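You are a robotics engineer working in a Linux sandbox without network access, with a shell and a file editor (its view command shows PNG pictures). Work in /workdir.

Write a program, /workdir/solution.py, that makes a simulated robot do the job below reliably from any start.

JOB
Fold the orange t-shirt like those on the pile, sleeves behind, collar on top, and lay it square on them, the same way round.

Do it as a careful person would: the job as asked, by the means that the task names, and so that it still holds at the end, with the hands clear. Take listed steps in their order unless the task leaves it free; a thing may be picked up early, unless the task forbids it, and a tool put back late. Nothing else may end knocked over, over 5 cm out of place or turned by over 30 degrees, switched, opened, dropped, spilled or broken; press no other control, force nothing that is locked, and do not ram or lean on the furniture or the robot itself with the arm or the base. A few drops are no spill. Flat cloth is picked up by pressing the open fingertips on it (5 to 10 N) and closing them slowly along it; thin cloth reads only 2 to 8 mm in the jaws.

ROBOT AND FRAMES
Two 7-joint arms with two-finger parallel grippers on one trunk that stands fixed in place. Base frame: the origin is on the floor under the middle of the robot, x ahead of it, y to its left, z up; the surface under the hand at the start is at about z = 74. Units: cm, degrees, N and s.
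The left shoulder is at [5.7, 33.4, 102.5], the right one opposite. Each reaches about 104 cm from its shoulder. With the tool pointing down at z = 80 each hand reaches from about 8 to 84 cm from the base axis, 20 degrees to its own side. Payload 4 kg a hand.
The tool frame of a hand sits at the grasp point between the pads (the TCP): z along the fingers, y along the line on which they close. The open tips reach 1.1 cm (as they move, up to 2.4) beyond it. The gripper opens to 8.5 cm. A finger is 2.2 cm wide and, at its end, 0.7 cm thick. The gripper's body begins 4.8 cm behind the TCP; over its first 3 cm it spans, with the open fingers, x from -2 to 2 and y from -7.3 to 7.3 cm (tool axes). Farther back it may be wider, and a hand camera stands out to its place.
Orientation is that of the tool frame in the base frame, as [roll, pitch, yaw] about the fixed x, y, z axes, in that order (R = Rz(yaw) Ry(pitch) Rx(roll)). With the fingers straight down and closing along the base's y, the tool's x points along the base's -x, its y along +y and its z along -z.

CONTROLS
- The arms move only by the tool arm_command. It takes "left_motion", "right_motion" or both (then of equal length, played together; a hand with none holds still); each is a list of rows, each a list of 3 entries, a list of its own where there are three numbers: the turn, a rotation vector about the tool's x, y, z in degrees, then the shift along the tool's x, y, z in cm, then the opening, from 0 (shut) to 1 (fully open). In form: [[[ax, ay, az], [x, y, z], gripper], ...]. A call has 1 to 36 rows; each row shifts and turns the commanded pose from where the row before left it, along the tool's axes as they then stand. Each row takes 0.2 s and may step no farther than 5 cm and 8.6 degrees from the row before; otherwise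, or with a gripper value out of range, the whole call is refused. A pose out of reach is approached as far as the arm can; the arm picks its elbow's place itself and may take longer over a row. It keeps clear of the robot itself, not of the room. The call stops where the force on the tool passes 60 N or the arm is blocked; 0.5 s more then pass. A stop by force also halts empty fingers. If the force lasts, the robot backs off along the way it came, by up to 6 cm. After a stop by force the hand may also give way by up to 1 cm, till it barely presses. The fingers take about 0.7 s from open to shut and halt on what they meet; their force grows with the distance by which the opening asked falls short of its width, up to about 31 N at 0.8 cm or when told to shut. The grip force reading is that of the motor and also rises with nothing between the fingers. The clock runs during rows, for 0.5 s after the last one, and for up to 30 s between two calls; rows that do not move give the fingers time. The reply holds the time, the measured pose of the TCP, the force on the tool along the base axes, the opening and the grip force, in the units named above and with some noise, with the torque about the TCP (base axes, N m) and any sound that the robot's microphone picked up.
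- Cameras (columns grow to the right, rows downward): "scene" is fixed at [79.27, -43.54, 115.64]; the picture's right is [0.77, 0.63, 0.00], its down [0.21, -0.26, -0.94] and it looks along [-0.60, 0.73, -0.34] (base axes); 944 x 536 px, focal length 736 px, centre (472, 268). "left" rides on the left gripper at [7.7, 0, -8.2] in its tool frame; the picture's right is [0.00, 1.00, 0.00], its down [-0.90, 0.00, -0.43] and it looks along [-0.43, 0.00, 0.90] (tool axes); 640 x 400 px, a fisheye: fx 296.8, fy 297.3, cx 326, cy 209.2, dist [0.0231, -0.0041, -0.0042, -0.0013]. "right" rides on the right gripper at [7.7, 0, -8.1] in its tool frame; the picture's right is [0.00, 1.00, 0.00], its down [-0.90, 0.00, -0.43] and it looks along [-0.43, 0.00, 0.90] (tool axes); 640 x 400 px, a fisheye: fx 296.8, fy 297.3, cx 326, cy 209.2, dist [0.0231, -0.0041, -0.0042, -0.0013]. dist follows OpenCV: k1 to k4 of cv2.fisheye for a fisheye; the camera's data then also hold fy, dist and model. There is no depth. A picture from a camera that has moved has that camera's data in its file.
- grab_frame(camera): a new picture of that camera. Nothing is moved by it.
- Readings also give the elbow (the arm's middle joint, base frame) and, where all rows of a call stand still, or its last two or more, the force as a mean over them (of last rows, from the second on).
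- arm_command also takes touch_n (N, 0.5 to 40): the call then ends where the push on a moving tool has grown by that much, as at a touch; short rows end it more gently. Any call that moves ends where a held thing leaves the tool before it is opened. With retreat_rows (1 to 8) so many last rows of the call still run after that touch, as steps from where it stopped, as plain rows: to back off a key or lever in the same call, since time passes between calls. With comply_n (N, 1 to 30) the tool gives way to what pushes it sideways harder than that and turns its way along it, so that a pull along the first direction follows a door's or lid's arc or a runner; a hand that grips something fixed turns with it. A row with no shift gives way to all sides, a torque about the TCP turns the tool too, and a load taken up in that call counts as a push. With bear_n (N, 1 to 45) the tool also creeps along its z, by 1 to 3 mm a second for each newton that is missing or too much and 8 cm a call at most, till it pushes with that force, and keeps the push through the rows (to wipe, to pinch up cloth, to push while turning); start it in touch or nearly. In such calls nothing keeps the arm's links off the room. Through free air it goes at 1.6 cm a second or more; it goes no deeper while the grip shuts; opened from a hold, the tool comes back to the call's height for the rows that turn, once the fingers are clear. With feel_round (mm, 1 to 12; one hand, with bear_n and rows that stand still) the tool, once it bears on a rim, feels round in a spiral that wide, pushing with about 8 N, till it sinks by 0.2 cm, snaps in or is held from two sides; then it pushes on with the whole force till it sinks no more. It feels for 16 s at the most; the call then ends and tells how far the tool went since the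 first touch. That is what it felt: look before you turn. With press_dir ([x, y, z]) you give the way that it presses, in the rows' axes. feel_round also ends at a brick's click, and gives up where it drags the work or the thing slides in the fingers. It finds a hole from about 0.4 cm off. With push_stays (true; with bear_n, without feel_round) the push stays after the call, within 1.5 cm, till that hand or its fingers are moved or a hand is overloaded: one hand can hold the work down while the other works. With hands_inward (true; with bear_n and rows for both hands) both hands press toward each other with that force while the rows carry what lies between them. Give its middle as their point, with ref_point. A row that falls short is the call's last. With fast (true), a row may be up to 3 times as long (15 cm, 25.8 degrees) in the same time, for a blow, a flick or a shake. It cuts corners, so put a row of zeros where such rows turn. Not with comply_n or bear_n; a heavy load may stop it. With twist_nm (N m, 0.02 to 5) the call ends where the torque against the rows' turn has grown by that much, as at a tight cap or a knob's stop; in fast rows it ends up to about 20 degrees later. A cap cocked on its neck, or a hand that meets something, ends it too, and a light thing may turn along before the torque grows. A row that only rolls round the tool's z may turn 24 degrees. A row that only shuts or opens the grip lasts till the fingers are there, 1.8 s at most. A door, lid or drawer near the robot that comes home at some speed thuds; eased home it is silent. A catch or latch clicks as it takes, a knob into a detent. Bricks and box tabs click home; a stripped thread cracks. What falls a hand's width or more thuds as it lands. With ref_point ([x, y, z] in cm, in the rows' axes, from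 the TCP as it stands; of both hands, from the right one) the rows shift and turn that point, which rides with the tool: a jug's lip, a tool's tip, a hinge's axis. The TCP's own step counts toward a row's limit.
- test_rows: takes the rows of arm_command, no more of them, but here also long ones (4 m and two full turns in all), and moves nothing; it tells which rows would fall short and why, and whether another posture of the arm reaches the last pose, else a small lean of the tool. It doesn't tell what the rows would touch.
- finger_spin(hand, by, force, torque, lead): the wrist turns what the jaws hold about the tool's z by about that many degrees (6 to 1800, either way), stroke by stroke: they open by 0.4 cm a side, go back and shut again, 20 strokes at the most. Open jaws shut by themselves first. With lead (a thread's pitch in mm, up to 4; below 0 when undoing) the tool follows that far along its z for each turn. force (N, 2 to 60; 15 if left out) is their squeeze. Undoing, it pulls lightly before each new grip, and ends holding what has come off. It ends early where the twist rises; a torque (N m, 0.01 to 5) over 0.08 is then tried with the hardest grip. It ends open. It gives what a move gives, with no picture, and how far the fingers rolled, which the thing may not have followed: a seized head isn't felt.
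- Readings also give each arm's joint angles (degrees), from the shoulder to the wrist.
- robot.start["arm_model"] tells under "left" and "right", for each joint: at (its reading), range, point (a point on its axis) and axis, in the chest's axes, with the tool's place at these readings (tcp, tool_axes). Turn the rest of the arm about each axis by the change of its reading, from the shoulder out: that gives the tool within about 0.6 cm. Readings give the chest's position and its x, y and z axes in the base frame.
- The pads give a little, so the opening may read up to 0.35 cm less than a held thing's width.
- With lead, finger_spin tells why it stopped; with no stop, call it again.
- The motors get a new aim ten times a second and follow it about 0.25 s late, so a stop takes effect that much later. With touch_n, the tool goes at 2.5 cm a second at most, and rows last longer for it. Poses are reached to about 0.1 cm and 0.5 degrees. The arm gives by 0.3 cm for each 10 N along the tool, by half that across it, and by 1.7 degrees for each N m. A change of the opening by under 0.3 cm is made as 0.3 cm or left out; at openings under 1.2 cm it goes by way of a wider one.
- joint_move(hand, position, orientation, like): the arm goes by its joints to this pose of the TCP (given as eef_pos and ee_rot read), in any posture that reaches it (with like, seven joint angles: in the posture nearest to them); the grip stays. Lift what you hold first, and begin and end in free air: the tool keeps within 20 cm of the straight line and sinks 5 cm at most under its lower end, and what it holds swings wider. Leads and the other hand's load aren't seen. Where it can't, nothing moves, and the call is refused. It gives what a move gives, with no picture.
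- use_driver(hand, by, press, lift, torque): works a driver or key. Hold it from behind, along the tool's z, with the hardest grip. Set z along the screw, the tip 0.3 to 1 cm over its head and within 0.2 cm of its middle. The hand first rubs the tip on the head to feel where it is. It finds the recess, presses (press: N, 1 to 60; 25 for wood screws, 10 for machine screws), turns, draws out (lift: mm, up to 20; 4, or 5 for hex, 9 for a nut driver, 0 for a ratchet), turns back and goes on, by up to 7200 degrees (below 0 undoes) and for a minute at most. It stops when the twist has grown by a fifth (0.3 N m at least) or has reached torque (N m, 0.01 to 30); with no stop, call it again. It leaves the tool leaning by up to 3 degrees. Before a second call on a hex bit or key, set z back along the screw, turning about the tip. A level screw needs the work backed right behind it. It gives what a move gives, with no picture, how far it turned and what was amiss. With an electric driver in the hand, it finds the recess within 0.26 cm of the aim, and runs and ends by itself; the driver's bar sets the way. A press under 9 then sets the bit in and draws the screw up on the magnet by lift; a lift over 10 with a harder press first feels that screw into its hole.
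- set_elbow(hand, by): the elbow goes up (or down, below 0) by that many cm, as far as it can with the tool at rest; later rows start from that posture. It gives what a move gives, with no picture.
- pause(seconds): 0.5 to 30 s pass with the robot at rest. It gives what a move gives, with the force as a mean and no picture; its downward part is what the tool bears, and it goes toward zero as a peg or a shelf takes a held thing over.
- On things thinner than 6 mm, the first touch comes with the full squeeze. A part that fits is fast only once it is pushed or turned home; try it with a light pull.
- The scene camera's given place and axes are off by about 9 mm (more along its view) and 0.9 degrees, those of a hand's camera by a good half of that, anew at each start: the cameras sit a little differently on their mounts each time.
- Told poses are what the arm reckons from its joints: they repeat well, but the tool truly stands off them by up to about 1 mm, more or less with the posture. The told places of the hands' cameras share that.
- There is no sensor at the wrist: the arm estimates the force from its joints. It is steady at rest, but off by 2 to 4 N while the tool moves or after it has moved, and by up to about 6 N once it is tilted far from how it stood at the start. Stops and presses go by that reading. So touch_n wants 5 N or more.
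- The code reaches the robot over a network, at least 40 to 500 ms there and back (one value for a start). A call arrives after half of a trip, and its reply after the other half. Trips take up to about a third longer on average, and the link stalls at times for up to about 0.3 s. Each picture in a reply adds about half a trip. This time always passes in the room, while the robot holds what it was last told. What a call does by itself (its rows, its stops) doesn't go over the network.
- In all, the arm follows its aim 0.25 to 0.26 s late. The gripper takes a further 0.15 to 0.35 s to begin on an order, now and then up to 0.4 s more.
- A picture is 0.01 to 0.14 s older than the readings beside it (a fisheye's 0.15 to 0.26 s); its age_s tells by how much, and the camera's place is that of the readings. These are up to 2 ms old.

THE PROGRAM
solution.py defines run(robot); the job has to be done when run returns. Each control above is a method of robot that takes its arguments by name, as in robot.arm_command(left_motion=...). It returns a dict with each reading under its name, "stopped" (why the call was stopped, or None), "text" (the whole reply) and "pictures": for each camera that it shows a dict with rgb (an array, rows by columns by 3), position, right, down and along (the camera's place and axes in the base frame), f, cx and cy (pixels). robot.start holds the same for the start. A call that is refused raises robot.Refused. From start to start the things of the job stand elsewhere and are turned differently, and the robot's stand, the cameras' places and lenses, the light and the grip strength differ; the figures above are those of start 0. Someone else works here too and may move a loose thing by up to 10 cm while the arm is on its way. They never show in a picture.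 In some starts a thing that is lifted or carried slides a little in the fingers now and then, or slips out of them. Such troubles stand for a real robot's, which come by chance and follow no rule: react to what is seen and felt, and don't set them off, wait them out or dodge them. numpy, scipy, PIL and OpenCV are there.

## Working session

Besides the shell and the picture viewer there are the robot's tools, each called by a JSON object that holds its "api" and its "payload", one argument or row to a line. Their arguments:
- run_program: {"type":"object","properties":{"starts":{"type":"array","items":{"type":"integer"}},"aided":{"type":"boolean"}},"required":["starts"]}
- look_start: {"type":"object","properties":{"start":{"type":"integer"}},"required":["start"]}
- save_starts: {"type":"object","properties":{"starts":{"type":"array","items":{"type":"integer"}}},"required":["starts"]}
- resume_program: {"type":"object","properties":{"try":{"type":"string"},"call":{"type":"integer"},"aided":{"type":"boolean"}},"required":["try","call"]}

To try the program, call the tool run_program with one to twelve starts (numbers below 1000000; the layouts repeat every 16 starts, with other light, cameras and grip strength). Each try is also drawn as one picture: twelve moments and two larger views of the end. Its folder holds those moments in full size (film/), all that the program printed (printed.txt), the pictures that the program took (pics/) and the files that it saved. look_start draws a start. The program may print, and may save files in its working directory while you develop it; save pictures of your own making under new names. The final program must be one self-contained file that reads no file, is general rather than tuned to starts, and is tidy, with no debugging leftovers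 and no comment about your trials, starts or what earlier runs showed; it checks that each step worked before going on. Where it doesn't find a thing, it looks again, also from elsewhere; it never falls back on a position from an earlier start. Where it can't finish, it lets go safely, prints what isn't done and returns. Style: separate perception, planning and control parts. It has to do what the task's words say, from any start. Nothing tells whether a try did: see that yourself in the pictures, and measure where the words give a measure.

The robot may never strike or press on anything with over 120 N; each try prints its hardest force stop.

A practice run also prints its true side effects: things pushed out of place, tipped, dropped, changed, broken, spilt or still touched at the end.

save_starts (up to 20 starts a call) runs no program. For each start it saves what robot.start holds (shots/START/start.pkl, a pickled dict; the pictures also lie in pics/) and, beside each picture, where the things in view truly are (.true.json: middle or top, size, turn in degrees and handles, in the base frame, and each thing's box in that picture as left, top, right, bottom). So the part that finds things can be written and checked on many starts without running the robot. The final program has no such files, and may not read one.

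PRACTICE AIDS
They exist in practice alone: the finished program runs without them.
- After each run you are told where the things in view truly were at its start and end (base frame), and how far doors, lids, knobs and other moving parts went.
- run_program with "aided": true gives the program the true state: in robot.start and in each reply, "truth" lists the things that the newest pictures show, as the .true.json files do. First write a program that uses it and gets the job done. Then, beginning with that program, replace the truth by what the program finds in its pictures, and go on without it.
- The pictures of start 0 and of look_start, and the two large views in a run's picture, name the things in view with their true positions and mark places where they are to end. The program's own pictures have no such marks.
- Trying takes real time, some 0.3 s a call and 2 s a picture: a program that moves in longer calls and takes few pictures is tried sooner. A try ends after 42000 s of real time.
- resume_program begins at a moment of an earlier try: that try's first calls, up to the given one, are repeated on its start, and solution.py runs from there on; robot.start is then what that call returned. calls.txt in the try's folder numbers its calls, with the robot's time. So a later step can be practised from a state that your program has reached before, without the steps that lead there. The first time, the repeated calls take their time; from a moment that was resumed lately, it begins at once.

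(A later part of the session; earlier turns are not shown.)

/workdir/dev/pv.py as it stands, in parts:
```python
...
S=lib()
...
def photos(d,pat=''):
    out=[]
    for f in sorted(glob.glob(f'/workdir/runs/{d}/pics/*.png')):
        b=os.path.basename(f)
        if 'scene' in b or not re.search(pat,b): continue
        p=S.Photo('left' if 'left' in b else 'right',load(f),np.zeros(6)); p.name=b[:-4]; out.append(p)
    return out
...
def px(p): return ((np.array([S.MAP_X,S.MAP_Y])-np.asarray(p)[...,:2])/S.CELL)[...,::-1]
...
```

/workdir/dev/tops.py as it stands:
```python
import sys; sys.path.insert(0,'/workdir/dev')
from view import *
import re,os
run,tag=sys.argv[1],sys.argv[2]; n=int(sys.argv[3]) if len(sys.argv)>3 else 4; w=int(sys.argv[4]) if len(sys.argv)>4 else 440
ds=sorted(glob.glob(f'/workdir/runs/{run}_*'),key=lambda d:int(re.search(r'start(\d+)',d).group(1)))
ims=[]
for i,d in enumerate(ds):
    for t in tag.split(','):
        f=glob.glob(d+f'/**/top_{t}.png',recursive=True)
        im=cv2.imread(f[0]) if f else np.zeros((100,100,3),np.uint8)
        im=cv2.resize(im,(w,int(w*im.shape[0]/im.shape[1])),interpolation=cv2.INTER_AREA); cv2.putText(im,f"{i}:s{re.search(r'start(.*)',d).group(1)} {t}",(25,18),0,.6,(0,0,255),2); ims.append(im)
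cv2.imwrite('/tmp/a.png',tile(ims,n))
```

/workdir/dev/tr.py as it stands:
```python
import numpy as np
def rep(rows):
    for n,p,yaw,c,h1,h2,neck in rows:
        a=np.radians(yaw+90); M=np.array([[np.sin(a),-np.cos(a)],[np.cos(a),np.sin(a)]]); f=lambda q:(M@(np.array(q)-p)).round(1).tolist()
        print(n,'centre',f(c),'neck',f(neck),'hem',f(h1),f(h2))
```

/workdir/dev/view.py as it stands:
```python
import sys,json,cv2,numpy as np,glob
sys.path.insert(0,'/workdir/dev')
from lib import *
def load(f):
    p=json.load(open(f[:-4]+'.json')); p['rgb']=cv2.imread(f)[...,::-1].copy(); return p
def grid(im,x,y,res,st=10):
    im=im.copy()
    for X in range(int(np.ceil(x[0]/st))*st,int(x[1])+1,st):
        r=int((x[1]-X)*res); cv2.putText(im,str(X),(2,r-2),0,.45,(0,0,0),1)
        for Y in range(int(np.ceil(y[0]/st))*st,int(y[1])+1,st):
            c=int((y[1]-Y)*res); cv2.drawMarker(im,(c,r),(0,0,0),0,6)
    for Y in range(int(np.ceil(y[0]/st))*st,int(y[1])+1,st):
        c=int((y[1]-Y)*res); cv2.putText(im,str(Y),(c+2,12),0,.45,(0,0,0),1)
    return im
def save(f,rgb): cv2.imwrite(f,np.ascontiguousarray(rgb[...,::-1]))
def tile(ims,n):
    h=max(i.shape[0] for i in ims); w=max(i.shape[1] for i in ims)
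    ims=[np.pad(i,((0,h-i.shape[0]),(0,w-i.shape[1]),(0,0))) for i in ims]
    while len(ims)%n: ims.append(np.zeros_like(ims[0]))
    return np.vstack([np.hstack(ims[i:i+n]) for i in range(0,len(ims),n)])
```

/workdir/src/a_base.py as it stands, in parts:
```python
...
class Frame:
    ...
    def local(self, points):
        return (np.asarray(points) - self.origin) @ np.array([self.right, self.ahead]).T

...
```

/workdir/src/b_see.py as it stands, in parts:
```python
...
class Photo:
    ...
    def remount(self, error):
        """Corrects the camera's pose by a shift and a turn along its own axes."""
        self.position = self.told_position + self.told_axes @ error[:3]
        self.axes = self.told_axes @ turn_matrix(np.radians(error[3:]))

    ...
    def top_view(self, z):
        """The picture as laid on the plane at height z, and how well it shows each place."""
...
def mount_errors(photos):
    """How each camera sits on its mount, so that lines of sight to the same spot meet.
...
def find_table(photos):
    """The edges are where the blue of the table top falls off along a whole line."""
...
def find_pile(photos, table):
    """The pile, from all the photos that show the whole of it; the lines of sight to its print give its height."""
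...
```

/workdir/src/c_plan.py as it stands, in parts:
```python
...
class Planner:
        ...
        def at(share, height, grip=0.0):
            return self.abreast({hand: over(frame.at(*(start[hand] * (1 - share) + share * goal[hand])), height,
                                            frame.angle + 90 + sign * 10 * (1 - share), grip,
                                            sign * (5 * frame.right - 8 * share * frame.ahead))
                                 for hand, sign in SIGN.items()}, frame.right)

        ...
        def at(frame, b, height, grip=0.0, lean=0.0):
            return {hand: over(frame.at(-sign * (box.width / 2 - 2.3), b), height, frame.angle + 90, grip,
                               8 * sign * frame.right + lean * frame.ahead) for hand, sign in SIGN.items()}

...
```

{"api": "run_program", "payload": {
  "starts": [40328,51737,63914,77291,184653,250766,333335,419274,576483,688889,742150,901234],
  "aided": false
}}

```text
start 40328: the program ran to its end; ended at 180 s after 76 calls; force stops 0; side effects: none; picture: runs/034_start40328/film.png
truly, at the start (base frame, cm): orange t-shirt middle [34.2, 5.9, 74.9], its own corners (two of the hem, then the upper outer ends) [[37.1, 7.5, 74.8], [44.7, 15.3, 75.5], [42.4, -16.5, 74.1], [44.3, 12.7, 74.8]], the middle of its top edge [46.6, 9.0, 74.2], 46% lying open; folded orange t-shirt middle [68.3, -3.5, 77.1], turned -87.0 degrees; h letter block middle [48.6, -38.0, 77.1], turned -99.0 degrees; folded orange t-shirt middle [69.4, -2.9, 75.0], turned -89.0 degrees; o letter block middle [40.8, -38.0, 77.1], turned -109.0 degrees; yellow bar towel middle [65.6, 50.1, 74.4], its own corners [[60.9, 68.7, 74.1], [68.0, 55.1, 74.3], [67.6, 42.0, 74.3], [60.7,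 62.0, 74.2]], 44% lying open; w letter block middle [33.0, -38.0, 77.1], turned -88.0 degrees; e letter block middle [48.6, -45.5, 77.1], turned -95.0 degrees; r letter block middle [40.8, -45.5, 77.1], turned 83.0 degrees; p letter block middle [33.0, -45.5, 77.1], turned -75.0 degrees; e letter block middle [48.6, -53.0, 77.1], turned -83.0 degrees; stepped sign base middle [59.0, -53.0, 78.1], turned -90.0 degrees; r letter block middle [40.8, -53.0, 77.1], turned -82.0 degrees
truly, at the end (base frame, cm): orange t-shirt middle [67.3, -3.4, 79.5], its own corners (two of the hem, then the upper outer ends) [[75.5, 1.1, 78.6], [76.9, -8.3, 78.9], [72.2, 1.5, 80.5], [71.6, -6.9, 79.2]], the middle of its top edge [78.9, -2.4, 78.3], 28% lying open; folded orange t-shirt middle [68.3, -3.5, 77.1], turned -87.0 degrees; folded orange t-shirt middle [69.4, -2.9, 75.0], turned -89.0 degrees; h letter block middle [48.6, -38.0, 77.1], turned -99.0 degrees; o letter block middle [40.8, -38.0, 77.1], turned -109.0 degrees; e letter block middle [48.6, -45.5, 77.1], turned -95.0 degrees; w letter block middle [33.0, -38.0, 77.1], turned -88.0 degrees; r letter block middle [40.8, -45.5, 77.1], turned 83.0 degrees; p letter block middle [33.0, -45.5, 77.1], turned -75.0 degrees
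The shirt lies folded on the pile.

start 51737: the program ran to its end; ended at 172 s after 76 calls; force stops 0; side effects: none; picture: runs/034_start51737/film.png
truly, at the start (base frame, cm): orange t-shirt middle [34.5, 4.4, 74.9], its own corners (two of the hem, then the upper outer ends) [[37.2, 6.2, 74.8], [44.1, 14.7, 75.5], [44.7, -17.3, 74.1], [43.9, 12.0, 74.8]], the middle of its top edge [46.6, 8.5, 74.2], 46% lying open; h letter block middle [48.6, -38.0, 77.1], turned -99.0 degrees; folded orange t-shirt middle [67.2, -12.7, 77.1], turned -71.0 degrees; o letter block middle [40.8, -38.0, 77.1], turned -109.0 degrees; folded orange t-shirt middle [68.1, -11.7, 75.0], turned -74.0 degrees; e letter block middle [48.6, -45.5, 77.1], turned -95.0 degrees; w letter block middle [33.0, -38.0, 77.1], turned -88.0 degrees; r letter block middle [40.8, -45.5, 77.1], turned 83.0 degrees; p letter block middle [33.0, -45.5, 77.1], turned -75.0 degrees; e letter block middle [48.6, -53.0, 77.1], turned -83.0 degrees; r letter block middle [40.8, -53.0, 77.1], turned -82.0 degrees; stepped sign base middle [59.0, -53.0, 78.1], turned -90.0 degrees; yellow bar towel middle [65.6, 50.1, 74.4], its own corners [[60.9, 68.7, 74.1], [68.0, 55.1, 74.3], [67.6, 42.0, 74.3], [60.7, 62.0, 74.2]], 44% lying open
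truly, at the end (base frame, cm): orange t-shirt middle [65.0, -12.8, 79.7], its own corners (two of the hem, then the upper outer ends) [[71.8, -6.6, 78.6], [73.2, -15.3, 79.3], [67.7, -7.6, 80.8], [70.1, -14.5, 79.2]], the middle of its top edge [76.5, -7.7, 78.3], 29% lying open; h letter block middle [48.6, -38.0, 77.1], turned -99.0 degrees; o letter block middle [40.8, -38.0, 77.1], turned -109.0 degrees; folded orange t-shirt middle [67.2, -12.7, 77.1], turned -71.0 degrees; e letter block middle [48.6, -45.5, 77.1], turned -95.0 degrees; folded orange t-shirt middle [68.1, -11.7, 75.0], turned -74.0 degrees; r letter block middle [40.8, -45.5, 77.1], turned 83.0 degrees; w letter block middle [33.0, -38.0, 77.1], turned -88.0 degrees; p letter block middle [33.0, -45.5, 77.1], turned -75.0 degrees; e letter block middle [48.6, -53.0, 77.1], turned -83.0 degrees; stepped sign base middle [59.0, -53.0, 78.1], turned -90.0 degrees; r letter block middle [40.8, -53.0, 77.1], turned -82.0 degrees; e letter block middle [33.0, -53.0, 77.1], turned 96.0 degrees; t letter block middle [48.6, -60.5, 77.1], turned -92.0 degrees; leaflet middle [80.9, -53.0, 87.3], turned -90.0 degrees
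The shirt lies folded on the pile.

start 63914: the program ran to its end; ended at 177 s after 76 calls; force stops 0; side effects: none; picture: runs/034_start63914/film.png
truly, at the start (base frame, cm): orange t-shirt middle [38.0, 7.5, 74.9], its own corners (two of the hem, then the upper outer ends) [[40.8, 9.1, 74.8], [48.2, 17.2, 75.5], [46.8, -14.7, 74.1], [47.9, 14.5, 74.8]], the middle of its top edge [50.3, 10.9, 74.2], 46% lying open; h letter block middle [53.6, -28.0, 77.1], turned -99.0 degrees; o letter block middle [45.8, -28.0, 77.1], turned -109.0 degrees; folded orange t-shirt middle [74.1, 6.1, 77.1], turned -104.0 degrees; w letter block middle [38.0, -28.0, 77.1], turned -88.0 degrees; folded orange t-shirt middle [75.1, 6.1, 75.0], turned -106.0 degrees; e letter block middle [53.6, -35.5, 77.1], turned -95.0 degrees; r letter block middle [45.8, -35.5, 77.1], turned 83.0 degrees; yellow bar towel middle [70.6, 60.0, 74.4], its own corners [[65.9, 78.7, 74.1], [73.0, 65.0, 74.3], [72.6, 51.9, 74.3], [65.7, 72.0, 74.2]], 44% lying open; p letter block middle [38.0, -35.5, 77.1], turned -75.0 degrees; e letter block middle [53.6, -43.0, 77.1], turned -83.0 degrees; r letter block middle [45.8, -43.0, 77.1], turned -82.0 degrees; stepped sign base middle [64.0, -43.0, 78.1], turned -90.0 degrees; e letter block middle [38.0, -43.0, 77.1], turned 95.0 degrees
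truly, at the end (base frame, cm): orange t-shirt middle [72.7, 6.9, 79.6], its own corners (two of the hem, then the upper outer ends) [[81.6, 8.4, 78.8], [79.5, 1.4, 78.8], [79.2, 8.8, 81.2], [75.0, 2.1, 80.0]], the middle of its top edge [83.9, 4.5, 78.3], 28% lying open; folded orange t-shirt middle [74.1, 6.1, 77.1], turned -104.0 degrees; h letter block middle [53.6, -28.0, 77.1], turned -99.0 degrees; folded orange t-shirt middle [75.1, 6.1, 75.0], turned -106.0 degrees; o letter block middle [45.8, -28.0, 77.1], turned -109.0 degrees; e letter block middle [53.6, -35.5, 77.1], turned -95.0 degrees; w letter block middle [38.0, -28.0, 77.1], turned -88.0 degrees; r letter block middle [45.8, -35.5, 77.1], turned 83.0 degrees; p letter block middle [38.0, -35.5, 77.1], turned -75.0 degrees
The shirt lies folded on the pile.

start 77291: the program ran to its end; ended at 168 s after 76 calls; force stops 0; side effects: none; picture: runs/034_start77291/film.png
truly, at the start (base frame, cm): orange t-shirt middle [43.4, -9.7, 74.9], its own corners (two of the hem, then the upper outer ends) [[46.3, -8.2, 74.8], [54.1, -0.6, 75.5], [51.0, -32.4, 74.1], [53.6, -3.3, 74.8]], the middle of its top edge [55.8, -7.0, 74.2], 46% lying open; w letter block middle [43.0, -48.0, 77.1], turned -88.0 degrees; o letter block middle [50.8, -48.0, 77.1], turned -109.0 degrees; h letter block middle [58.6, -48.0, 77.1], turned -99.0 degrees; p letter block middle [43.0, -55.5, 77.1], turned -75.0 degrees; r letter block middle [50.8, -55.5, 77.1], turned 83.0 degrees; e letter block middle [58.6, -55.5, 77.1], turned -95.0 degrees; e letter block middle [43.0, -63.0, 77.1], turned 96.0 degrees; r letter block middle [50.8, -63.0, 77.1], turned -82.0 degrees; folded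 orange t-shirt middle [76.0, -12.4, 77.1], turned -81.0 degrees; e letter block middle [58.6, -63.0, 77.1], turned -83.0 degrees; folded orange t-shirt middle [77.1, -11.3, 75.0], turned -83.0 degrees
truly, at the end (base frame, cm): orange t-shirt middle [74.9, -12.5, 79.5], its own corners (two of the hem, then the upper outer ends) [[83.3, -6.7, 79.2], [83.0, -16.2, 79.1], [78.9, -7.3, 79.9], [78.2, -15.2, 79.2]], the middle of its top edge [86.4, -9.8, 78.3], 28% lying open; folded orange t-shirt middle [76.0, -12.4, 77.1], turned -81.0 degrees; folded orange t-shirt middle [77.1, -11.3, 75.0], turned -83.0 degrees; h letter block middle [58.6, -48.0, 77.1], turned -99.0 degrees; o letter block middle [50.8, -48.0, 77.1], turned -109.0 degrees; w letter block middle [43.0, -48.0, 77.1], turned -88.0 degrees; e letter block middle [58.6, -55.5, 77.1], turned -95.0 degrees; r letter block middle [50.8, -55.5, 77.1], turned 83.0 degrees; p letter block middle [43.0, -55.5, 77.1], turned -75.0 degrees
The shirt lies folded on the pile.

start 184653: the program ran to its end; ended at 179 s after 76 calls; force stops 0; side effects: none; picture: runs/034_start184653/film.png
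truly, at the start (base frame, cm): orange t-shirt middle [45.3, -2.8, 74.9], its own corners (two of the hem, then the upper outer ends) [[48.2, -1.4, 74.8], [56.3, 5.9, 75.6], [52.0, -25.7, 74.1], [55.7, 3.3, 74.8]], the middle of its top edge [57.8, -0.5, 74.2], 46% lying open; o letter block middle [50.8, -38.0, 77.1], turned -109.0 degrees; w letter block middle [43.0, -38.0, 77.1], turned -88.0 degrees; h letter block middle [58.6, -38.0, 77.1], turned -99.0 degrees; r letter block middle [50.8, -45.5, 77.1], turned 83.0 degrees; p letter block middle [43.0, -45.5, 77.1], turned -75.0 degrees; e letter block middle [58.6, -45.5, 77.1], turned -95.0 degrees; folded orange t-shirt middle [76.4, -12.3, 77.1], turned -67.0 degrees; r letter block middle [50.8, -53.0, 77.1], turned -82.0 degrees; e letter block middle [43.0, -53.0, 77.1], turned 96.0 degrees; e letter block middle [58.6, -53.0, 77.1], turned -83.0 degrees; folded orange t-shirt middle [77.2, -11.5, 75.0], turned -70.0 degrees; stepped sign base middle [69.0, -53.0, 78.1], turned -90.0 degrees
truly, at the end (base frame, cm): orange t-shirt middle [74.6, -12.3, 79.5], its own corners (two of the hem, then the upper outer ends) [[81.1, -5.6, 78.8], [86.2, -12.1, 79.0], [77.4, -8.2, 81.0], [78.4, -11.9, 78.8]], the middle of its top edge [84.2, -7.2, 78.3], 28% lying open; h letter block middle [58.6, -38.0, 77.1], turned -99.0 degrees; o letter block middle [50.8, -38.0, 77.1], turned -109.0 degrees; folded orange t-shirt middle [76.4, -12.3, 77.1], turned -67.0 degrees; e letter block middle [58.6, -45.5, 77.1], turned -95.0 degrees; folded orange t-shirt middle [77.2, -11.5, 75.0], turned -70.0 degrees; w letter block middle [43.0, -38.0, 77.1], turned -88.0 degrees; r letter block middle [50.8, -45.5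, 77.1], turned 83.0 degrees; p letter block middle [43.0, -45.5, 77.1], turned -75.0 degrees; e letter block middle [58.6, -53.0, 77.1], turned -83.0 degrees; stepped sign base middle [69.0, -53.0, 78.1], turned -90.0 degrees; r letter block middle [50.8, -53.0, 77.1], turned -82.0 degrees; e letter block middle [43.0, -53.0, 77.1], turned 96.0 degrees; t letter block middle [58.6, -60.5, 77.1], turned -92.0 degrees
The shirt lies folded on the pile.

start 250766: the program ran to its end; ended at 166 s after 76 calls; force stops 0; side effects: none; picture: runs/034_start250766/film.png
truly, at the start (base frame, cm): orange t-shirt middle [39.2, 2.9, 74.9], its own corners (two of the hem, then the upper outer ends) [[41.9, 4.7, 74.8], [49.2, 12.9, 75.6], [48.5, -19.0, 74.1], [48.9, 10.2, 74.8]], the middle of its top edge [51.4, 6.7, 74.2], 46% lying open; h letter block middle [53.6, -38.0, 77.1], turned -99.0 degrees; o letter block middle [45.8, -38.0, 77.1], turned -109.0 degrees; w letter block middle [38.0, -38.0, 77.1], turned -88.0 degrees; e letter block middle [53.6, -45.5, 77.1], turned -95.0 degrees; r letter block middle [45.8, -45.5, 77.1], turned 83.0 degrees; p letter block middle [38.0, -45.5, 77.1], turned -75.0 degrees; folded orange t-shirt middle [72.4, -7.4, 77.1], turned -114.0 degrees; folded orange t-shirt middle [73.3, -7.0, 75.0], turned -117.0 degrees; r letter block middle [45.8, -53.0, 77.1], turned -82.0 degrees; e letter block middle [53.6, -53.0, 77.1], turned -83.0 degrees; e letter block middle [38.0, -53.0, 77.1], turned 96.0 degrees; stepped sign base middle [64.0, -53.0, 78.1], turned -90.0 degrees; yellow bar towel middle [70.6, 50.1, 74.4], its own corners [[65.9, 68.7, 74.1], [73.0, 55.1, 74.3], [72.6, 42.0, 74.3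], [65.7, 62.0, 74.2]], 44% lying open
truly, at the end (base frame, cm): orange t-shirt middle [72.0, -6.7, 79.4], its own corners (two of the hem, then the upper outer ends) [[82.2, -6.3, 78.9], [77.2, -15.7, 79.0], [77.9, -5.0, 80.5], [75.0, -11.4, 78.7]], the middle of its top edge [83.0, -10.2, 78.4], 29% lying open; h letter block middle [53.6, -38.0, 77.1], turned -99.0 degrees; folded orange t-shirt middle [72.4, -7.4, 77.1], turned -114.0 degrees; o letter block middle [45.8, -38.0, 77.1], turned -109.0 degrees; folded orange t-shirt middle [73.3, -7.0, 75.0], turned -117.0 degrees; e letter block middle [53.6, -45.5, 77.1], turned -95.0 degrees; w letter block middle [38.0, -38.0, 77.1], turned -88.0 degrees; r letter block middle [45.8, -45.5, 77.1], turned 83.0 degrees; p letter block middle [38.0, -45.5, 77.1], turned -75.0 degrees; e letter block middle [53.6, -53.0, 77.1], turned -83.0 degrees; stepped sign base middle [64.0, -53.0, 78.1], turned -90.0 degrees; r letter block middle [45.8, -53.0, 77.1], turned -82.0 degrees
The shirt lies folded on the pile.

start 333335: the program ran to its end; ended at 178 s after 76 calls; force stops 0; side effects: none; picture: runs/034_start333335/film.png
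truly, at the start (base frame, cm): orange t-shirt middle [36.0, -6.8, 74.9], its own corners (two of the hem, then the upper outer ends) [[39.0, -5.4, 74.8], [47.0, 2.0, 75.5], [43.0, -29.7, 74.1], [46.4, -0.6, 74.8]], the middle of its top edge [48.5, -4.4, 74.2], 46% lying open; h letter block middle [48.6, -43.0, 77.1], turned -99.0 degrees; o letter block middle [40.8, -43.0, 77.1], turned -109.0 degrees; w letter block middle [33.0, -43.0, 77.1], turned -88.0 degrees; folded orange t-shirt middle [68.6, -14.3, 77.1], turned -93.0 degrees; e letter block middle [48.6, -50.5, 77.1], turned -95.0 degrees; r letter block middle [40.8, -50.5, 77.1], turned 83.0 degrees; folded orange t-shirt middle [69.6, -14.3, 75.0], turned -96.0 degrees; p letter block middle [33.0, -50.5, 77.1], turned -75.0 degrees; e letter block middle [48.6, -58.0, 77.1], turned -83.0 degrees; r letter block middle [40.8, -58.0, 77.1], turned -82.0 degrees
truly, at the end (base frame, cm): orange t-shirt middle [68.1, -14.5, 79.5], its own corners (two of the hem, then the upper outer ends) [[77.3, -11.5, 78.6], [76.7, -20.3, 79.3], [73.3, -10.4, 80.6], [71.6, -19.0, 79.1]], the middle of its top edge [79.4, -15.1, 78.3], 28% lying open; h letter block middle [48.6, -43.0, 77.1], turned -99.0 degrees; folded orange t-shirt middle [68.6, -14.3, 77.1], turned -93.0 degrees; o letter block middle [40.8, -43.0, 77.1], turned -109.0 degrees; folded orange t-shirt middle [69.6, -14.3, 75.0], turned -96.0 degrees; e letter block middle [48.6, -50.5, 77.1], turned -95.0 degrees; w letter block middle [33.0, -43.0, 77.1], turned -88.0 degrees; r letter block middle [40.8, -50.5, 77.1], turned 83.0 degrees; p letter block middle [33.0, -50.5, 77.1], turned -75.0 degrees; stepped sign base middle [59.0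, -58.0, 78.1], turned -90.0 degrees; e letter block middle [48.6, -58.0, 77.1], turned -83.0 degrees; r letter block middle [40.8, -58.0, 77.1], turned -82.0 degrees
The shirt lies folded on the pile.

start 419274: the program ran to its end; ended at 186 s after 76 calls; force stops 0; side effects: none; picture: runs/034_start419274/film.png
truly, at the start (base frame, cm): orange t-shirt middle [38.0, 7.5, 74.9], its own corners (two of the hem, then the upper outer ends) [[40.8, 9.1, 74.8], [48.2, 17.2, 75.5], [46.8, -14.7, 74.1], [47.9, 14.5, 74.8]], the middle of its top edge [50.3, 10.9, 74.2], 46% lying open; h letter block middle [53.6, -28.0, 77.1], turned -99.0 degrees; o letter block middle [45.8, -28.0, 77.1], turned -109.0 degrees; w letter block middle [38.0, -28.0, 77.1], turned -88.0 degrees; folded orange t-shirt middle [74.1, 6.1, 77.1], turned -104.0 degrees; e letter block middle [53.6, -35.5, 77.1], turned -95.0 degrees; folded orange t-shirt middle [75.1, 6.1, 75.0], turned -106.0 degrees; r letter block middle [45.8, -35.5, 77.1], turned 83.0 degrees; p letter block middle [38.0, -35.5, 77.1], turned -75.0 degrees; yellow bar towel middle [70.6, 60.0, 74.4], its own corners [[65.9, 78.7, 74.1], [73.0, 65.0, 74.3], [72.6, 51.9, 74.3], [65.7, 72.0, 74.2]], 44% lying open; e letter block middle [53.6, -43.0, 77.1], turned -83.0 degrees; r letter block middle [45.8, -43.0, 77.1], turned -82.0 degrees; stepped sign base middle [64.0, -43.0, 78.1], turned -90.0 degrees; e letter block middle [38.0, -43.0, 77.1], turned 95.0 degrees
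truly, at the end (base frame, cm): orange t-shirt middle [73.6, 6.5, 79.4], its own corners (two of the hem, then the upper outer ends) [[83.8, 8.5, 79.2], [82.4, -1.7, 79.0], [78.9, 9.7, 79.9], [76.3, 2.0, 78.9]], the middle of its top edge [84.5, 3.7, 78.5], 28% lying open; folded orange t-shirt middle [74.1, 6.1, 77.1], turned -104.0 degrees; h letter block middle [53.6, -28.0, 77.1], turned -99.0 degrees; folded orange t-shirt middle [75.1, 6.1, 75.0], turned -106.0 degrees; o letter block middle [45.8, -28.0, 77.1], turned -109.0 degrees; e letter block middle [53.6, -35.5, 77.1], turned -95.0 degrees; w letter block middle [38.0, -28.0, 77.1], turned -88.0 degrees; r letter block middle [45.8, -35.5, 77.1], turned 83.0 degrees; p letter block middle [38.0, -35.5, 77.1], turned -75.0 degrees
The shirt lies folded on the pile.

start 576483: the program ran to its end; ended at 170 s after 76 calls; force stops 0; side effects: none; picture: runs/034_start576483/film.png
truly, at the start (base frame, cm): orange t-shirt middle [42.1, 5.6, 74.9], its own corners (two of the hem, then the upper outer ends) [[44.9, 7.2, 74.8], [52.7, 14.9, 75.6], [50.1, -16.9, 74.1], [52.2, 12.3, 74.8]], the middle of its top edge [54.5, 8.6, 74.2], 46% lying open; o letter block middle [45.8, -38.0, 77.1], turned -109.0 degrees; w letter block middle [38.0, -38.0, 77.1], turned -88.0 degrees; h letter block middle [53.6, -38.0, 77.1], turned -99.0 degrees; folded orange t-shirt middle [71.8, -7.1, 77.1], turned -65.0 degrees; folded orange t-shirt middle [72.5, -6.5, 75.0], turned -67.0 degrees
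truly, at the end (base frame, cm): orange t-shirt middle [70.2, -8.0, 79.5], its own corners (two of the hem, then the upper outer ends) [[77.0, 0.0, 79.0], [80.2, -8.1, 79.3], [70.8, -2.0, 80.3], [74.7, -9.1, 79.1]], the middle of its top edge [80.7, -3.3, 78.3], 27% lying open; h letter block middle [53.6, -38.0, 77.1], turned -99.0 degrees; folded orange t-shirt middle [71.8, -7.1, 77.1], turned -65.0 degrees; o letter block middle [45.8, -38.0, 77.1], turned -109.0 degrees; folded orange t-shirt middle [72.5, -6.5, 75.0], turned -67.0 degrees; e letter block middle [53.6, -45.5, 77.1], turned -95.0 degrees; w letter block middle [38.0, -38.0, 77.1], turned -88.0 degrees; r letter block middle [45.8, -45.5, 77.1], turned 83.0 degrees; p letter block middle [38.0, -45.5, 77.1], turned -75.0 degrees; e letter block middle [53.6, -53.0, 77.1], turned -83.0 degrees; stepped sign base middle [64.0, -53.0, 78.1], turned -90.0 degrees; r letter block middle [45.8, -53.0, 77.1], turned -82.0 degrees
The shirt lies folded on the pile.

start 688889: the program ran to its end; ended at 185 s after 76 calls; force stops 0; side effects: none; picture: runs/034_start688889/film.png
truly, at the start (base frame, cm): orange t-shirt middle [34.5, 4.4, 74.9], its own corners (two of the hem, then the upper outer ends) [[37.2, 6.2, 74.8], [44.1, 14.7, 75.5], [44.7, -17.3, 74.1], [43.9, 12.0, 74.8]], the middle of its top edge [46.6, 8.5, 74.2], 46% lying open; h letter block middle [48.6, -38.0, 77.1], turned -99.0 degrees; o letter block middle [40.8, -38.0, 77.1], turned -109.0 degrees; folded orange t-shirt middle [67.2, -12.7, 77.1], turned -71.0 degrees; folded orange t-shirt middle [68.1, -11.7, 75.0], turned -74.0 degrees; e letter block middle [48.6, -45.5, 77.1], turned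 -95.0 degrees; w letter block middle [33.0, -38.0, 77.1], turned -88.0 degrees; r letter block middle [40.8, -45.5, 77.1], turned 83.0 degrees; p letter block middle [33.0, -45.5, 77.1], turned -75.0 degrees; e letter block middle [48.6, -53.0, 77.1], turned -83.0 degrees; r letter block middle [40.8, -53.0, 77.1], turned -82.0 degrees; stepped sign base middle [59.0, -53.0, 78.1], turned -90.0 degrees; e letter block middle [33.0, -53.0, 77.1], turned 96.0 degrees; yellow bar towel middle [65.6, 50.1, 74.4], its own corners [[60.9, 68.7, 74.1], [68.0, 55.1, 74.3], [67.6, 42.0, 74.3], [60.7, 62.0, 74.2]], 44% lying open; t letter block middle [48.6, -60.5, 77.1], turned -92.0 degrees
truly, at the end (base frame, cm): orange t-shirt middle [65.9, -13.2, 79.5], its own corners (two of the hem, then the upper outer ends) [[72.5, -4.1, 78.7], [75.4, -14.7, 78.9], [70.7, -9.0, 80.2], [70.2, -15.7, 79.1]], the middle of its top edge [77.4, -10.7, 78.3], 29% lying open; h letter block middle [48.6, -38.0, 77.1], turned -99.0 degrees; o letter block middle [40.8, -38.0, 77.1], turned -109.0 degrees; folded orange t-shirt middle [67.2, -12.7, 77.1], turned -71.0 degrees; e letter block middle [48.6, -45.5, 77.1], turned -95.0 degrees; folded orange t-shirt middle [68.1, -11.7, 75.0], turned -74.0 degrees; r letter block middle [40.8, -45.5, 77.1], turned 83.0 degrees; w letter block middle [33.0, -38.0, 77.1], turned -88.0 degrees; p letter block middle [33.0, -45.5, 77.1], turned -75.0 degrees; e letter block middle [48.6, -53.0, 77.1], turned -83.0 degrees; stepped sign base middle [59.0, -53.0, 78.1], turned -90.0 degrees; r letter block middle [40.8, -53.0, 77.1], turned -82.0 degrees; e letter block middle [33.0, -53.0, 77.1], turned 96.0 degrees; t letter block middle [48.6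, -60.5, 77.1], turned -92.0 degrees; leaflet middle [80.9, -53.0, 87.3], turned -90.0 degrees
The shirt lies folded on the pile.

start 742150: the program ran to its end; ended at 185 s after 76 calls; force stops 0; side effects: none; picture: runs/034_start742150/film.png
truly, at the start (base frame, cm): orange t-shirt middle [35.7, -12.6, 74.9], its own corners (two of the hem, then the upper outer ends) [[38.5, -10.8, 74.8], [45.6, -2.5, 75.5], [45.4, -34.4, 74.1], [45.3, -5.2, 74.8]], the middle of its top edge [47.8, -8.7, 74.2], 46% lying open; h letter block middle [48.6, -48.0, 77.1], turned -99.0 degrees; e letter block middle [48.6, -55.5, 77.1], turned -95.0 degrees; o letter block middle [40.8, -48.0, 77.1], turned -109.0 degrees; r letter block middle [40.8, -55.5, 77.1], turned 83.0 degrees; e letter block middle [48.6, -63.0, 77.1], turned -83.0 degrees; w letter block middle [33.0, -48.0, 77.1], turned -88.0 degrees; stepped sign base middle [59.0, -63.0, 78.1], turned -90.0 degrees; r letter block middle [40.8, -63.0, 77.1], turned -82.0 degrees; p letter block middle [33.0, -55.5, 77.1], turned -75.0 degrees; e letter block middle [33.0, -63.0, 77.1], turned 96.0 degrees; t letter block middle [48.6, -70.5, 77.1], turned -92.0 degrees; folded orange t-shirt middle [68.3, -21.0, 77.1], turned -74.0 degrees; leaflet middle [80.9, -63.0, 87.3], turned -90.0 degrees; folded orange t-shirt middle [69.2, -19.8, 75.0], turned -76.0 degrees
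truly, at the end (base frame, cm): orange t-shirt middle [67.0, -21.5, 79.6], its own corners (two of the hem, then the upper outer ends) [[72.9, -16.0, 78.8], [76.9, -23.6, 78.8], [72.9, -17.1, 80.4], [70.1, -24.7, 79.6]], the middle of its top edge [78.0, -17.6, 78.3], 29% lying open; h letter block middle [48.6, -48.0, 77.1], turned -99.0 degrees; o letter block middle [40.8, -48.0, 77.1], turned -109.0 degrees; folded orange t-shirt middle [68.3, -21.0, 77.1], turned -74.0 degrees; e letter block middle [48.6, -55.5, 77.1], turned -95.0 degrees; folded orange t-shirt middle [69.2, -19.8, 75.0], turned -76.0 degrees; w letter block middle [33.0, -48.0, 77.1], turned -88.0 degrees; r letter block middle [40.8, -55.5, 77.1], turned 83.0 degrees; e letter block middle [48.6, -63.0, 77.1], turned -83.0 degrees; p letter block middle [33.0, -55.5, 77.1], turned -75.0 degrees; stepped sign base middle [59.0, -63.0, 78.1], turned -90.0 degrees; r letter block middle [40.8, -63.0, 77.1], turned -82.0 degrees; e letter block middle [33.0, -63.0, 77.1], turned 96.0 degrees; leaflet middle [80.9, -63.0, 87.3], turned -90.0 degrees
The shirt lies folded on the pile.

start 901234: the program ran to its end; ended at 175 s after 76 calls; force stops 0; side effects: none; picture: runs/034_start901234/film.png
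truly, at the start (base frame, cm): orange t-shirt middle [38.0, -4.5, 74.9], its own corners (two of the hem, then the upper outer ends) [[40.8, -2.9, 74.8], [48.5, 4.9, 75.6], [46.0, -27.0, 74.1], [48.1, 2.2, 74.8]], the middle of its top edge [50.4, -1.5, 74.2], 46% lying open; h letter block middle [53.6, -38.0, 77.1], turned -99.0 degrees; o letter block middle [45.8, -38.0, 77.1], turned -109.0 degrees; folded orange t-shirt middle [71.8, -12.0, 77.1], turned -71.0 degrees; folded orange t-shirt middle [72.6, -11.0, 75.0], turned -74.0 degrees; w letter block middle [38.0, -38.0, 77.1], turned -88.0 degrees; e letter block middle [53.6, -45.5, 77.1], turned -95.0 degrees; r letter block middle [45.8, -45.5, 77.1], turned 83.0 degrees; p letter block middle [38.0, -45.5, 77.1], turned -75.0 degrees; e letter block middle [53.6, -53.0, 77.1], turned -83.0 degrees; r letter block middle [45.8, -53.0, 77.1], turned -82.0 degrees; stepped sign base middle [64.0, -53.0, 78.1], turned -90.0 degrees; e letter block middle [38.0, -53.0, 77.1], turned 95.0 degrees
truly, at the end (base frame, cm): orange t-shirt middle [70.4, -12.6, 79.6], its own corners (two of the hem, then the upper outer ends) [[79.1, -6.7, 78.8], [78.9, -16.0, 78.9], [72.3, -6.6, 80.0], [74.8, -12.9, 78.6]], the middle of its top edge [81.3, -8.6, 78.3], 28% lying open; h letter block middle [53.6, -38.0, 77.1], turned -99.0 degrees; o letter block middle [45.8, -38.0, 77.1], turned -109.0 degrees; folded orange t-shirt middle [71.8, -12.0, 77.1], turned -71.0 degrees; e letter block middle [53.6, -45.5, 77.1], turned -95.0 degrees; folded orange t-shirt middle [72.6, -11.0, 75.0], turned -74.0 degrees; w letter block middle [38.0, -38.0, 77.1], turned -88.0 degrees; r letter block middle [45.8, -45.5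, 77.1], turned 83.0 degrees; p letter block middle [38.0, -45.5, 77.1], turned -75.0 degrees; e letter block middle [53.6, -53.0, 77.1], turned -83.0 degrees; stepped sign base middle [64.0, -53.0, 78.1], turned -90.0 degrees; r letter block middle [45.8, -53.0, 77.1], turned -82.0 degrees; e letter block middle [38.0, -53.0, 77.1], turned 95.0 degrees; t letter block middle [53.6, -60.5, 77.1], turned -92.0 degrees
The shirt lies folded on the pile.
```

```bash
cd /workdir && python3 dev/off.py 034; python3 dev/tops.py 034 d 4 400; cd dev; python3 - <<'E'
from tr import rep
rep([(40328,[68.3,-3.5],-87,[67.3,-3.4],[75.5,1.1],[76.9,-8.3],[78.9,-2.4]),
(51737,[67.2,-12.7],-71,[65,-12.8],[71.8,-6.6],[73.2,-15.3],[76.5,-7.7]),
(63914,[74.1,6.1],-104,[72.7,6.9],[81.6,8.4],[79.5,1.4],[83.9,4.5]),
(77291,[76,-12.4],-81,[74.9,-12.5],[83.3,-6.7],[83,-16.2],[86.4,-9.8]),
(184653,[76.4,-12.3],-67,[74.6,-12.3],[81.1,-5.6],[86.2,-12.1],[84.2,-7.2]),
(250766,[72.4,-7.4],-114,[72,-6.7],[82.2,-6.3],[77.2,-15.7],[83,-10.2]),
(333335,[68.6,-14.3],-93,[68.1,-14.5],[77.3,-11.5],[76.7,-20.3],[79.4,-15.1]),
(419274,[74.1,6.1],-104,[73.6,6.5],[83.8,8.5],[82.4,-1.7],[84.5,3.7]),
(576483,[71.8,-7.1],-65,[70.2,-8],[77,0],[80.2,-8.1],[80.7,-3.3]),
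(688889,[67.2,-12.7],-71,[65.9,-13.2],[72.5,-4.1],[75.4,-14.7],[77.4,-10.7]),
(742150,[68.3,-21],-74,[67,-21.5],[72.9,-16],[76.9,-23.6],[78,-17.6]),
(901234,[71.8,-12],-71,[70.4,-12.6],[79.1,-6.7],[78.9,-16],[81.3,-8.6])])
E
```

```text
40328 n12 L [42.3,42.4] S [-9.5,8.8,-8.5,8.8] P [2.1,18.0,21.7] F [0.0,-0.3,0.7,0.8,-0.1,2.9] miss [0.5] ok
51737 n12 L [42.3,42.5] S [-9.4,9.2,-8.3,9.2] P [2.6,18.2,22.1] F [-0.6,-0.7,2.6,-0.1,0.6,3.3] miss [1.4] ok
63914 n12 L [42.0,42.2] S [-9.1,9.2,-7.5,9.2] P [1.9,17.7,21.7] F [-0.0,-0.7,-1.1,0.5,-0.3,3.0] miss [1.1] ok
77291 n12 L [42.4,42.6] S [-8.7,9.0,-8.2,9.0] P [5.7,18.2,21.8] F [0.1,-0.4,2.0,-0.0,-0.3,3.1] miss [0.9] ok
184653 n12 L [41.9,42.0] S [-9.0,9.4,-7.9,9.4] P [3.8,18.7,21.5] F [-0.4,-0.9,4.3,0.8,-0.7,3.0] miss [2.0] ok
250766 n12 L [42.1,42.3] S [-9.1,9.5,-7.6,9.5] P [1.5,18.0,21.5] F [-0.3,0.1,2.4,1.0,0.4,2.7] miss [1.3] ok
333335 n12 L [42.6,42.6] S [-9.3,8.7,-8.8,8.7] P [2.8,18.1,21.7] F [0.5,-0.1,-1.2,0.3,-0.4,2.9] miss [0.8] ok
419274 n12 L [42.3,42.4] S [-9.3,9.3,-7.6,9.3] P [3.1,18.3,21.4] F [0.1,0.2,0.2,0.9,-0.0,2.8] miss [0.6] ok
576483 n12 L [42.5,42.5] S [-8.3,9.2,-8.5,9.2] P [2.1,18.1,21.8] F [0.3,-0.7,-0.7,-0.1,0.0,2.9] miss [0.9] ok
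688889 n12 L [42.4,42.5] S [-9.2,8.8,-8.5,8.8] P [4.9,18.1,21.7] F [0.2,-0.6,-0.5,0.6,0.1,3.0] miss [0.7] ok
742150 n12 L [42.3,42.3] S [-9.2,9.4,-7.4,9.4] P [5.7,18.1,21.8] F [0.4,-0.5,0.3,0.9,0.1,3.0] miss [0.9] ok
901234 n12 L [42.7,42.7] S [-8.7,9.4,-7.2,9.4] P [6.1,18.0,21.8] F [0.3,-0.6,-2.1,0.1,-0.6,3.3] miss [1.3] ok
40328 centre [-0.2, -1.0] neck [-0.5, 10.6] hem [-4.2, 7.4] [5.2, 8.3]
51737 centre [-0.6, -2.1] neck [-1.7, 10.4] hem [-4.3, 6.3] [4.4, 4.8]
63914 centre [-0.4, -1.6] neck [-0.8, 9.9] hem [-4.0, 6.7] [3.3, 6.4]
77291 centre [-0.1, -1.1] neck [-0.9, 10.7] hem [-4.5, 8.1] [4.8, 6.3]
184653 centre [-0.7, -1.7] neck [-1.6, 9.2] hem [-4.3, 6.9] [3.6, 9.1]
250766 centre [-0.5, -0.7] neck [-1.8, 10.8] hem [-5.0, 8.5] [5.6, 7.8]
333335 centre [0.2, -0.5] neck [0.2, 10.8] hem [-3.3, 8.5] [5.6, 8.4]
419274 centre [-0.3, -0.6] neck [-0.2, 10.7] hem [-4.7, 8.8] [5.6, 9.9]
576483 centre [0.1, -1.8] neck [0.3, 9.7] hem [-4.2, 7.7] [4.5, 7.2]
688889 centre [0.0, -1.4] neck [1.4, 10.3] hem [-6.4, 7.8] [4.6, 7.1]
742150 centre [0.1, -1.4] neck [-0.6, 10.3] hem [-3.5, 5.8] [4.9, 7.6]
901234 centre [0.1, -1.5] neck [-0.1, 10.1] hem [-2.6, 8.6] [6.1, 5.4]
```

View /tmp/a.png

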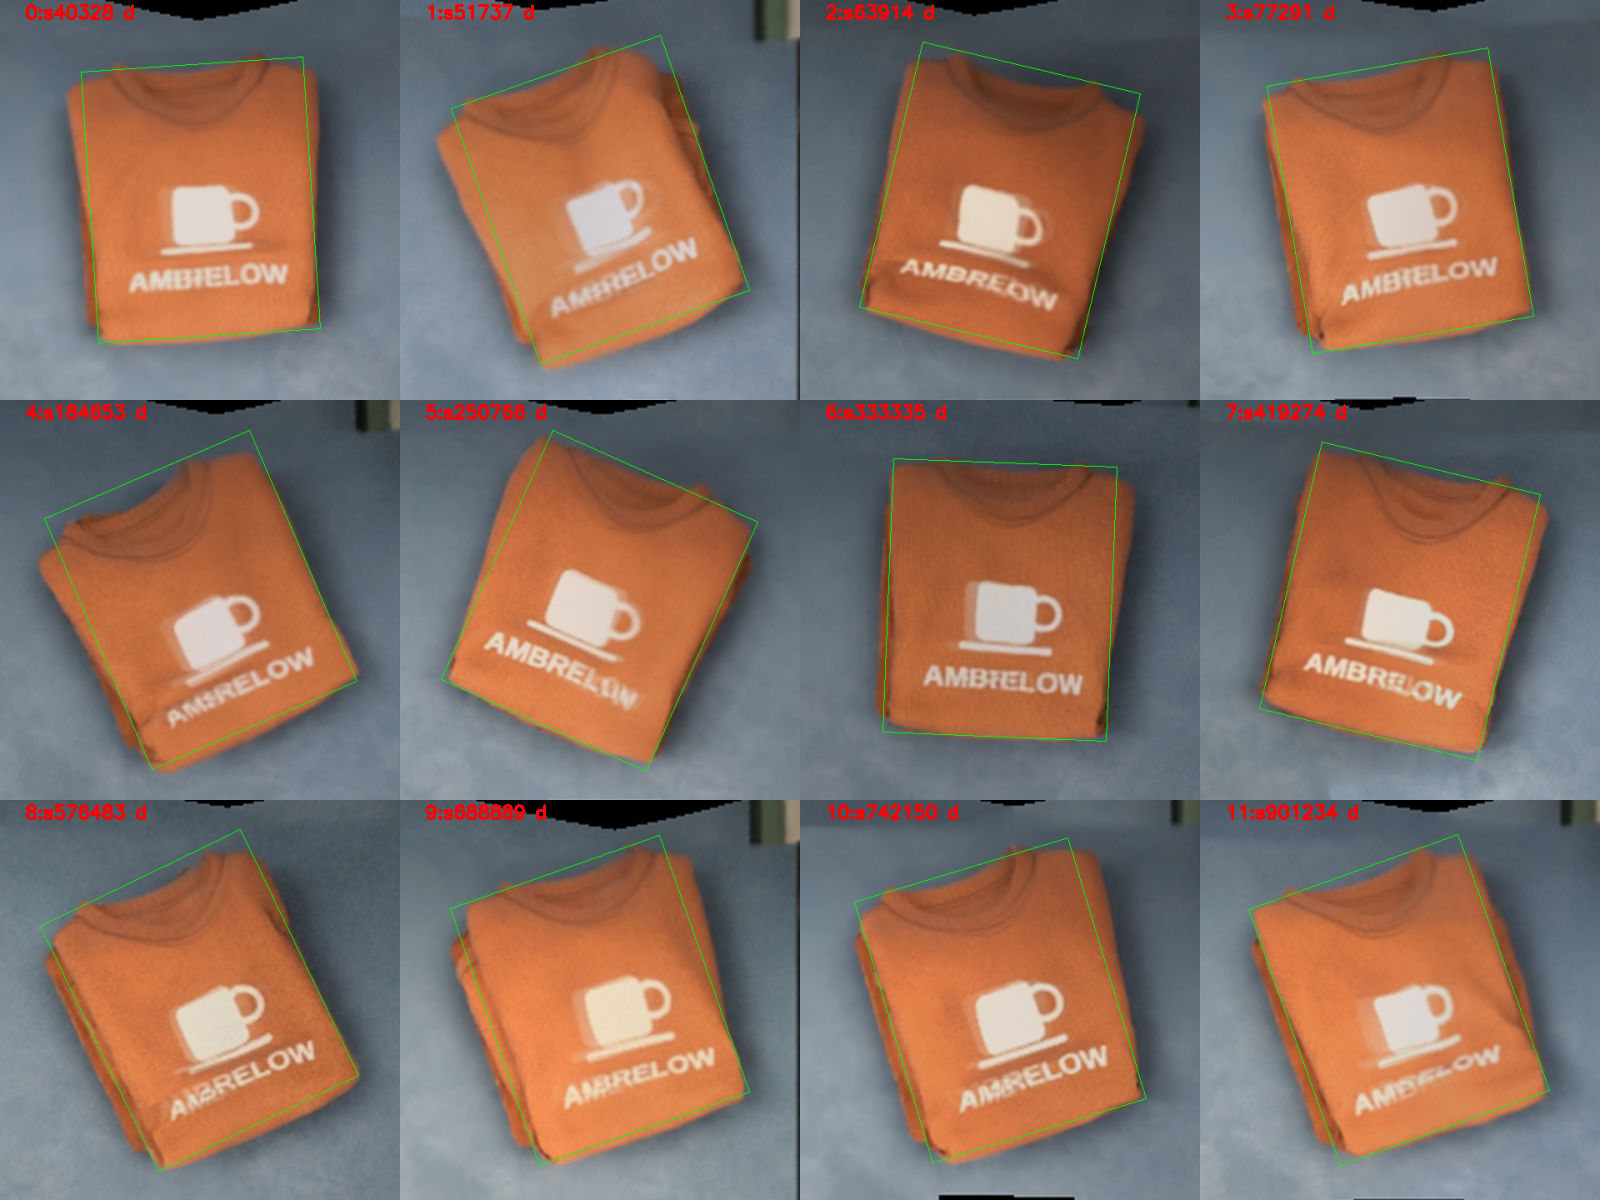

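```bash
cd /workdir && cat > dev/side.py <<'E'
import sys; sys.path.insert(0,'/workdir/dev')
from pv import *
from view import tile
ims=[]
for d,h in [a.split(':') for a in sys.argv[1:]]:
    P=[p for p in photos(d) if not p.name.startswith('000')]; m=S.mount_errors(P[:6]); [p.remount(m[p.hand]) for p in P]; tb=S.find_table(P[:6]); pile=S.find_pile(P[16:18],tb)
    p=[q for q in P[-2:] if q.hand==h][0]; rgb=(p.top_view(79.0)[0]*.95).clip(0,255).astype(np.uint8)
    A,B=np.meshgrid(np.arange(-13,13,.05),np.arange(13,-13,-.05)); U=px(pile.frame.at(A,B)).astype(np.float32)
    im=cv2.remap(rgb,U[...,0],U[...,1],cv2.INTER_CUBIC)[...,::-1].copy()
    for a in range(-12,13): cv2.line(im,(260+20*a,150),(260+20*a,156+6*(a%5==0)),(0,255,0),1)
    cv2.putText(im,f'{d[9:]} {h} cam a={pile.frame.local(p.position[:2])[0]:.0f} z={p.position[2]:.0f}',(5,16),0,.55,(255,255,255),1); ims.append(im)
cv2.imwrite('/tmp/a.png',tile(ims,3))
E
python3 dev/side.py 034_start51737:right 034_start688889:left 034_start901234:right 031_start23007:right 031_start27010:right 031_start30005:left
```

```text
(no output)
```

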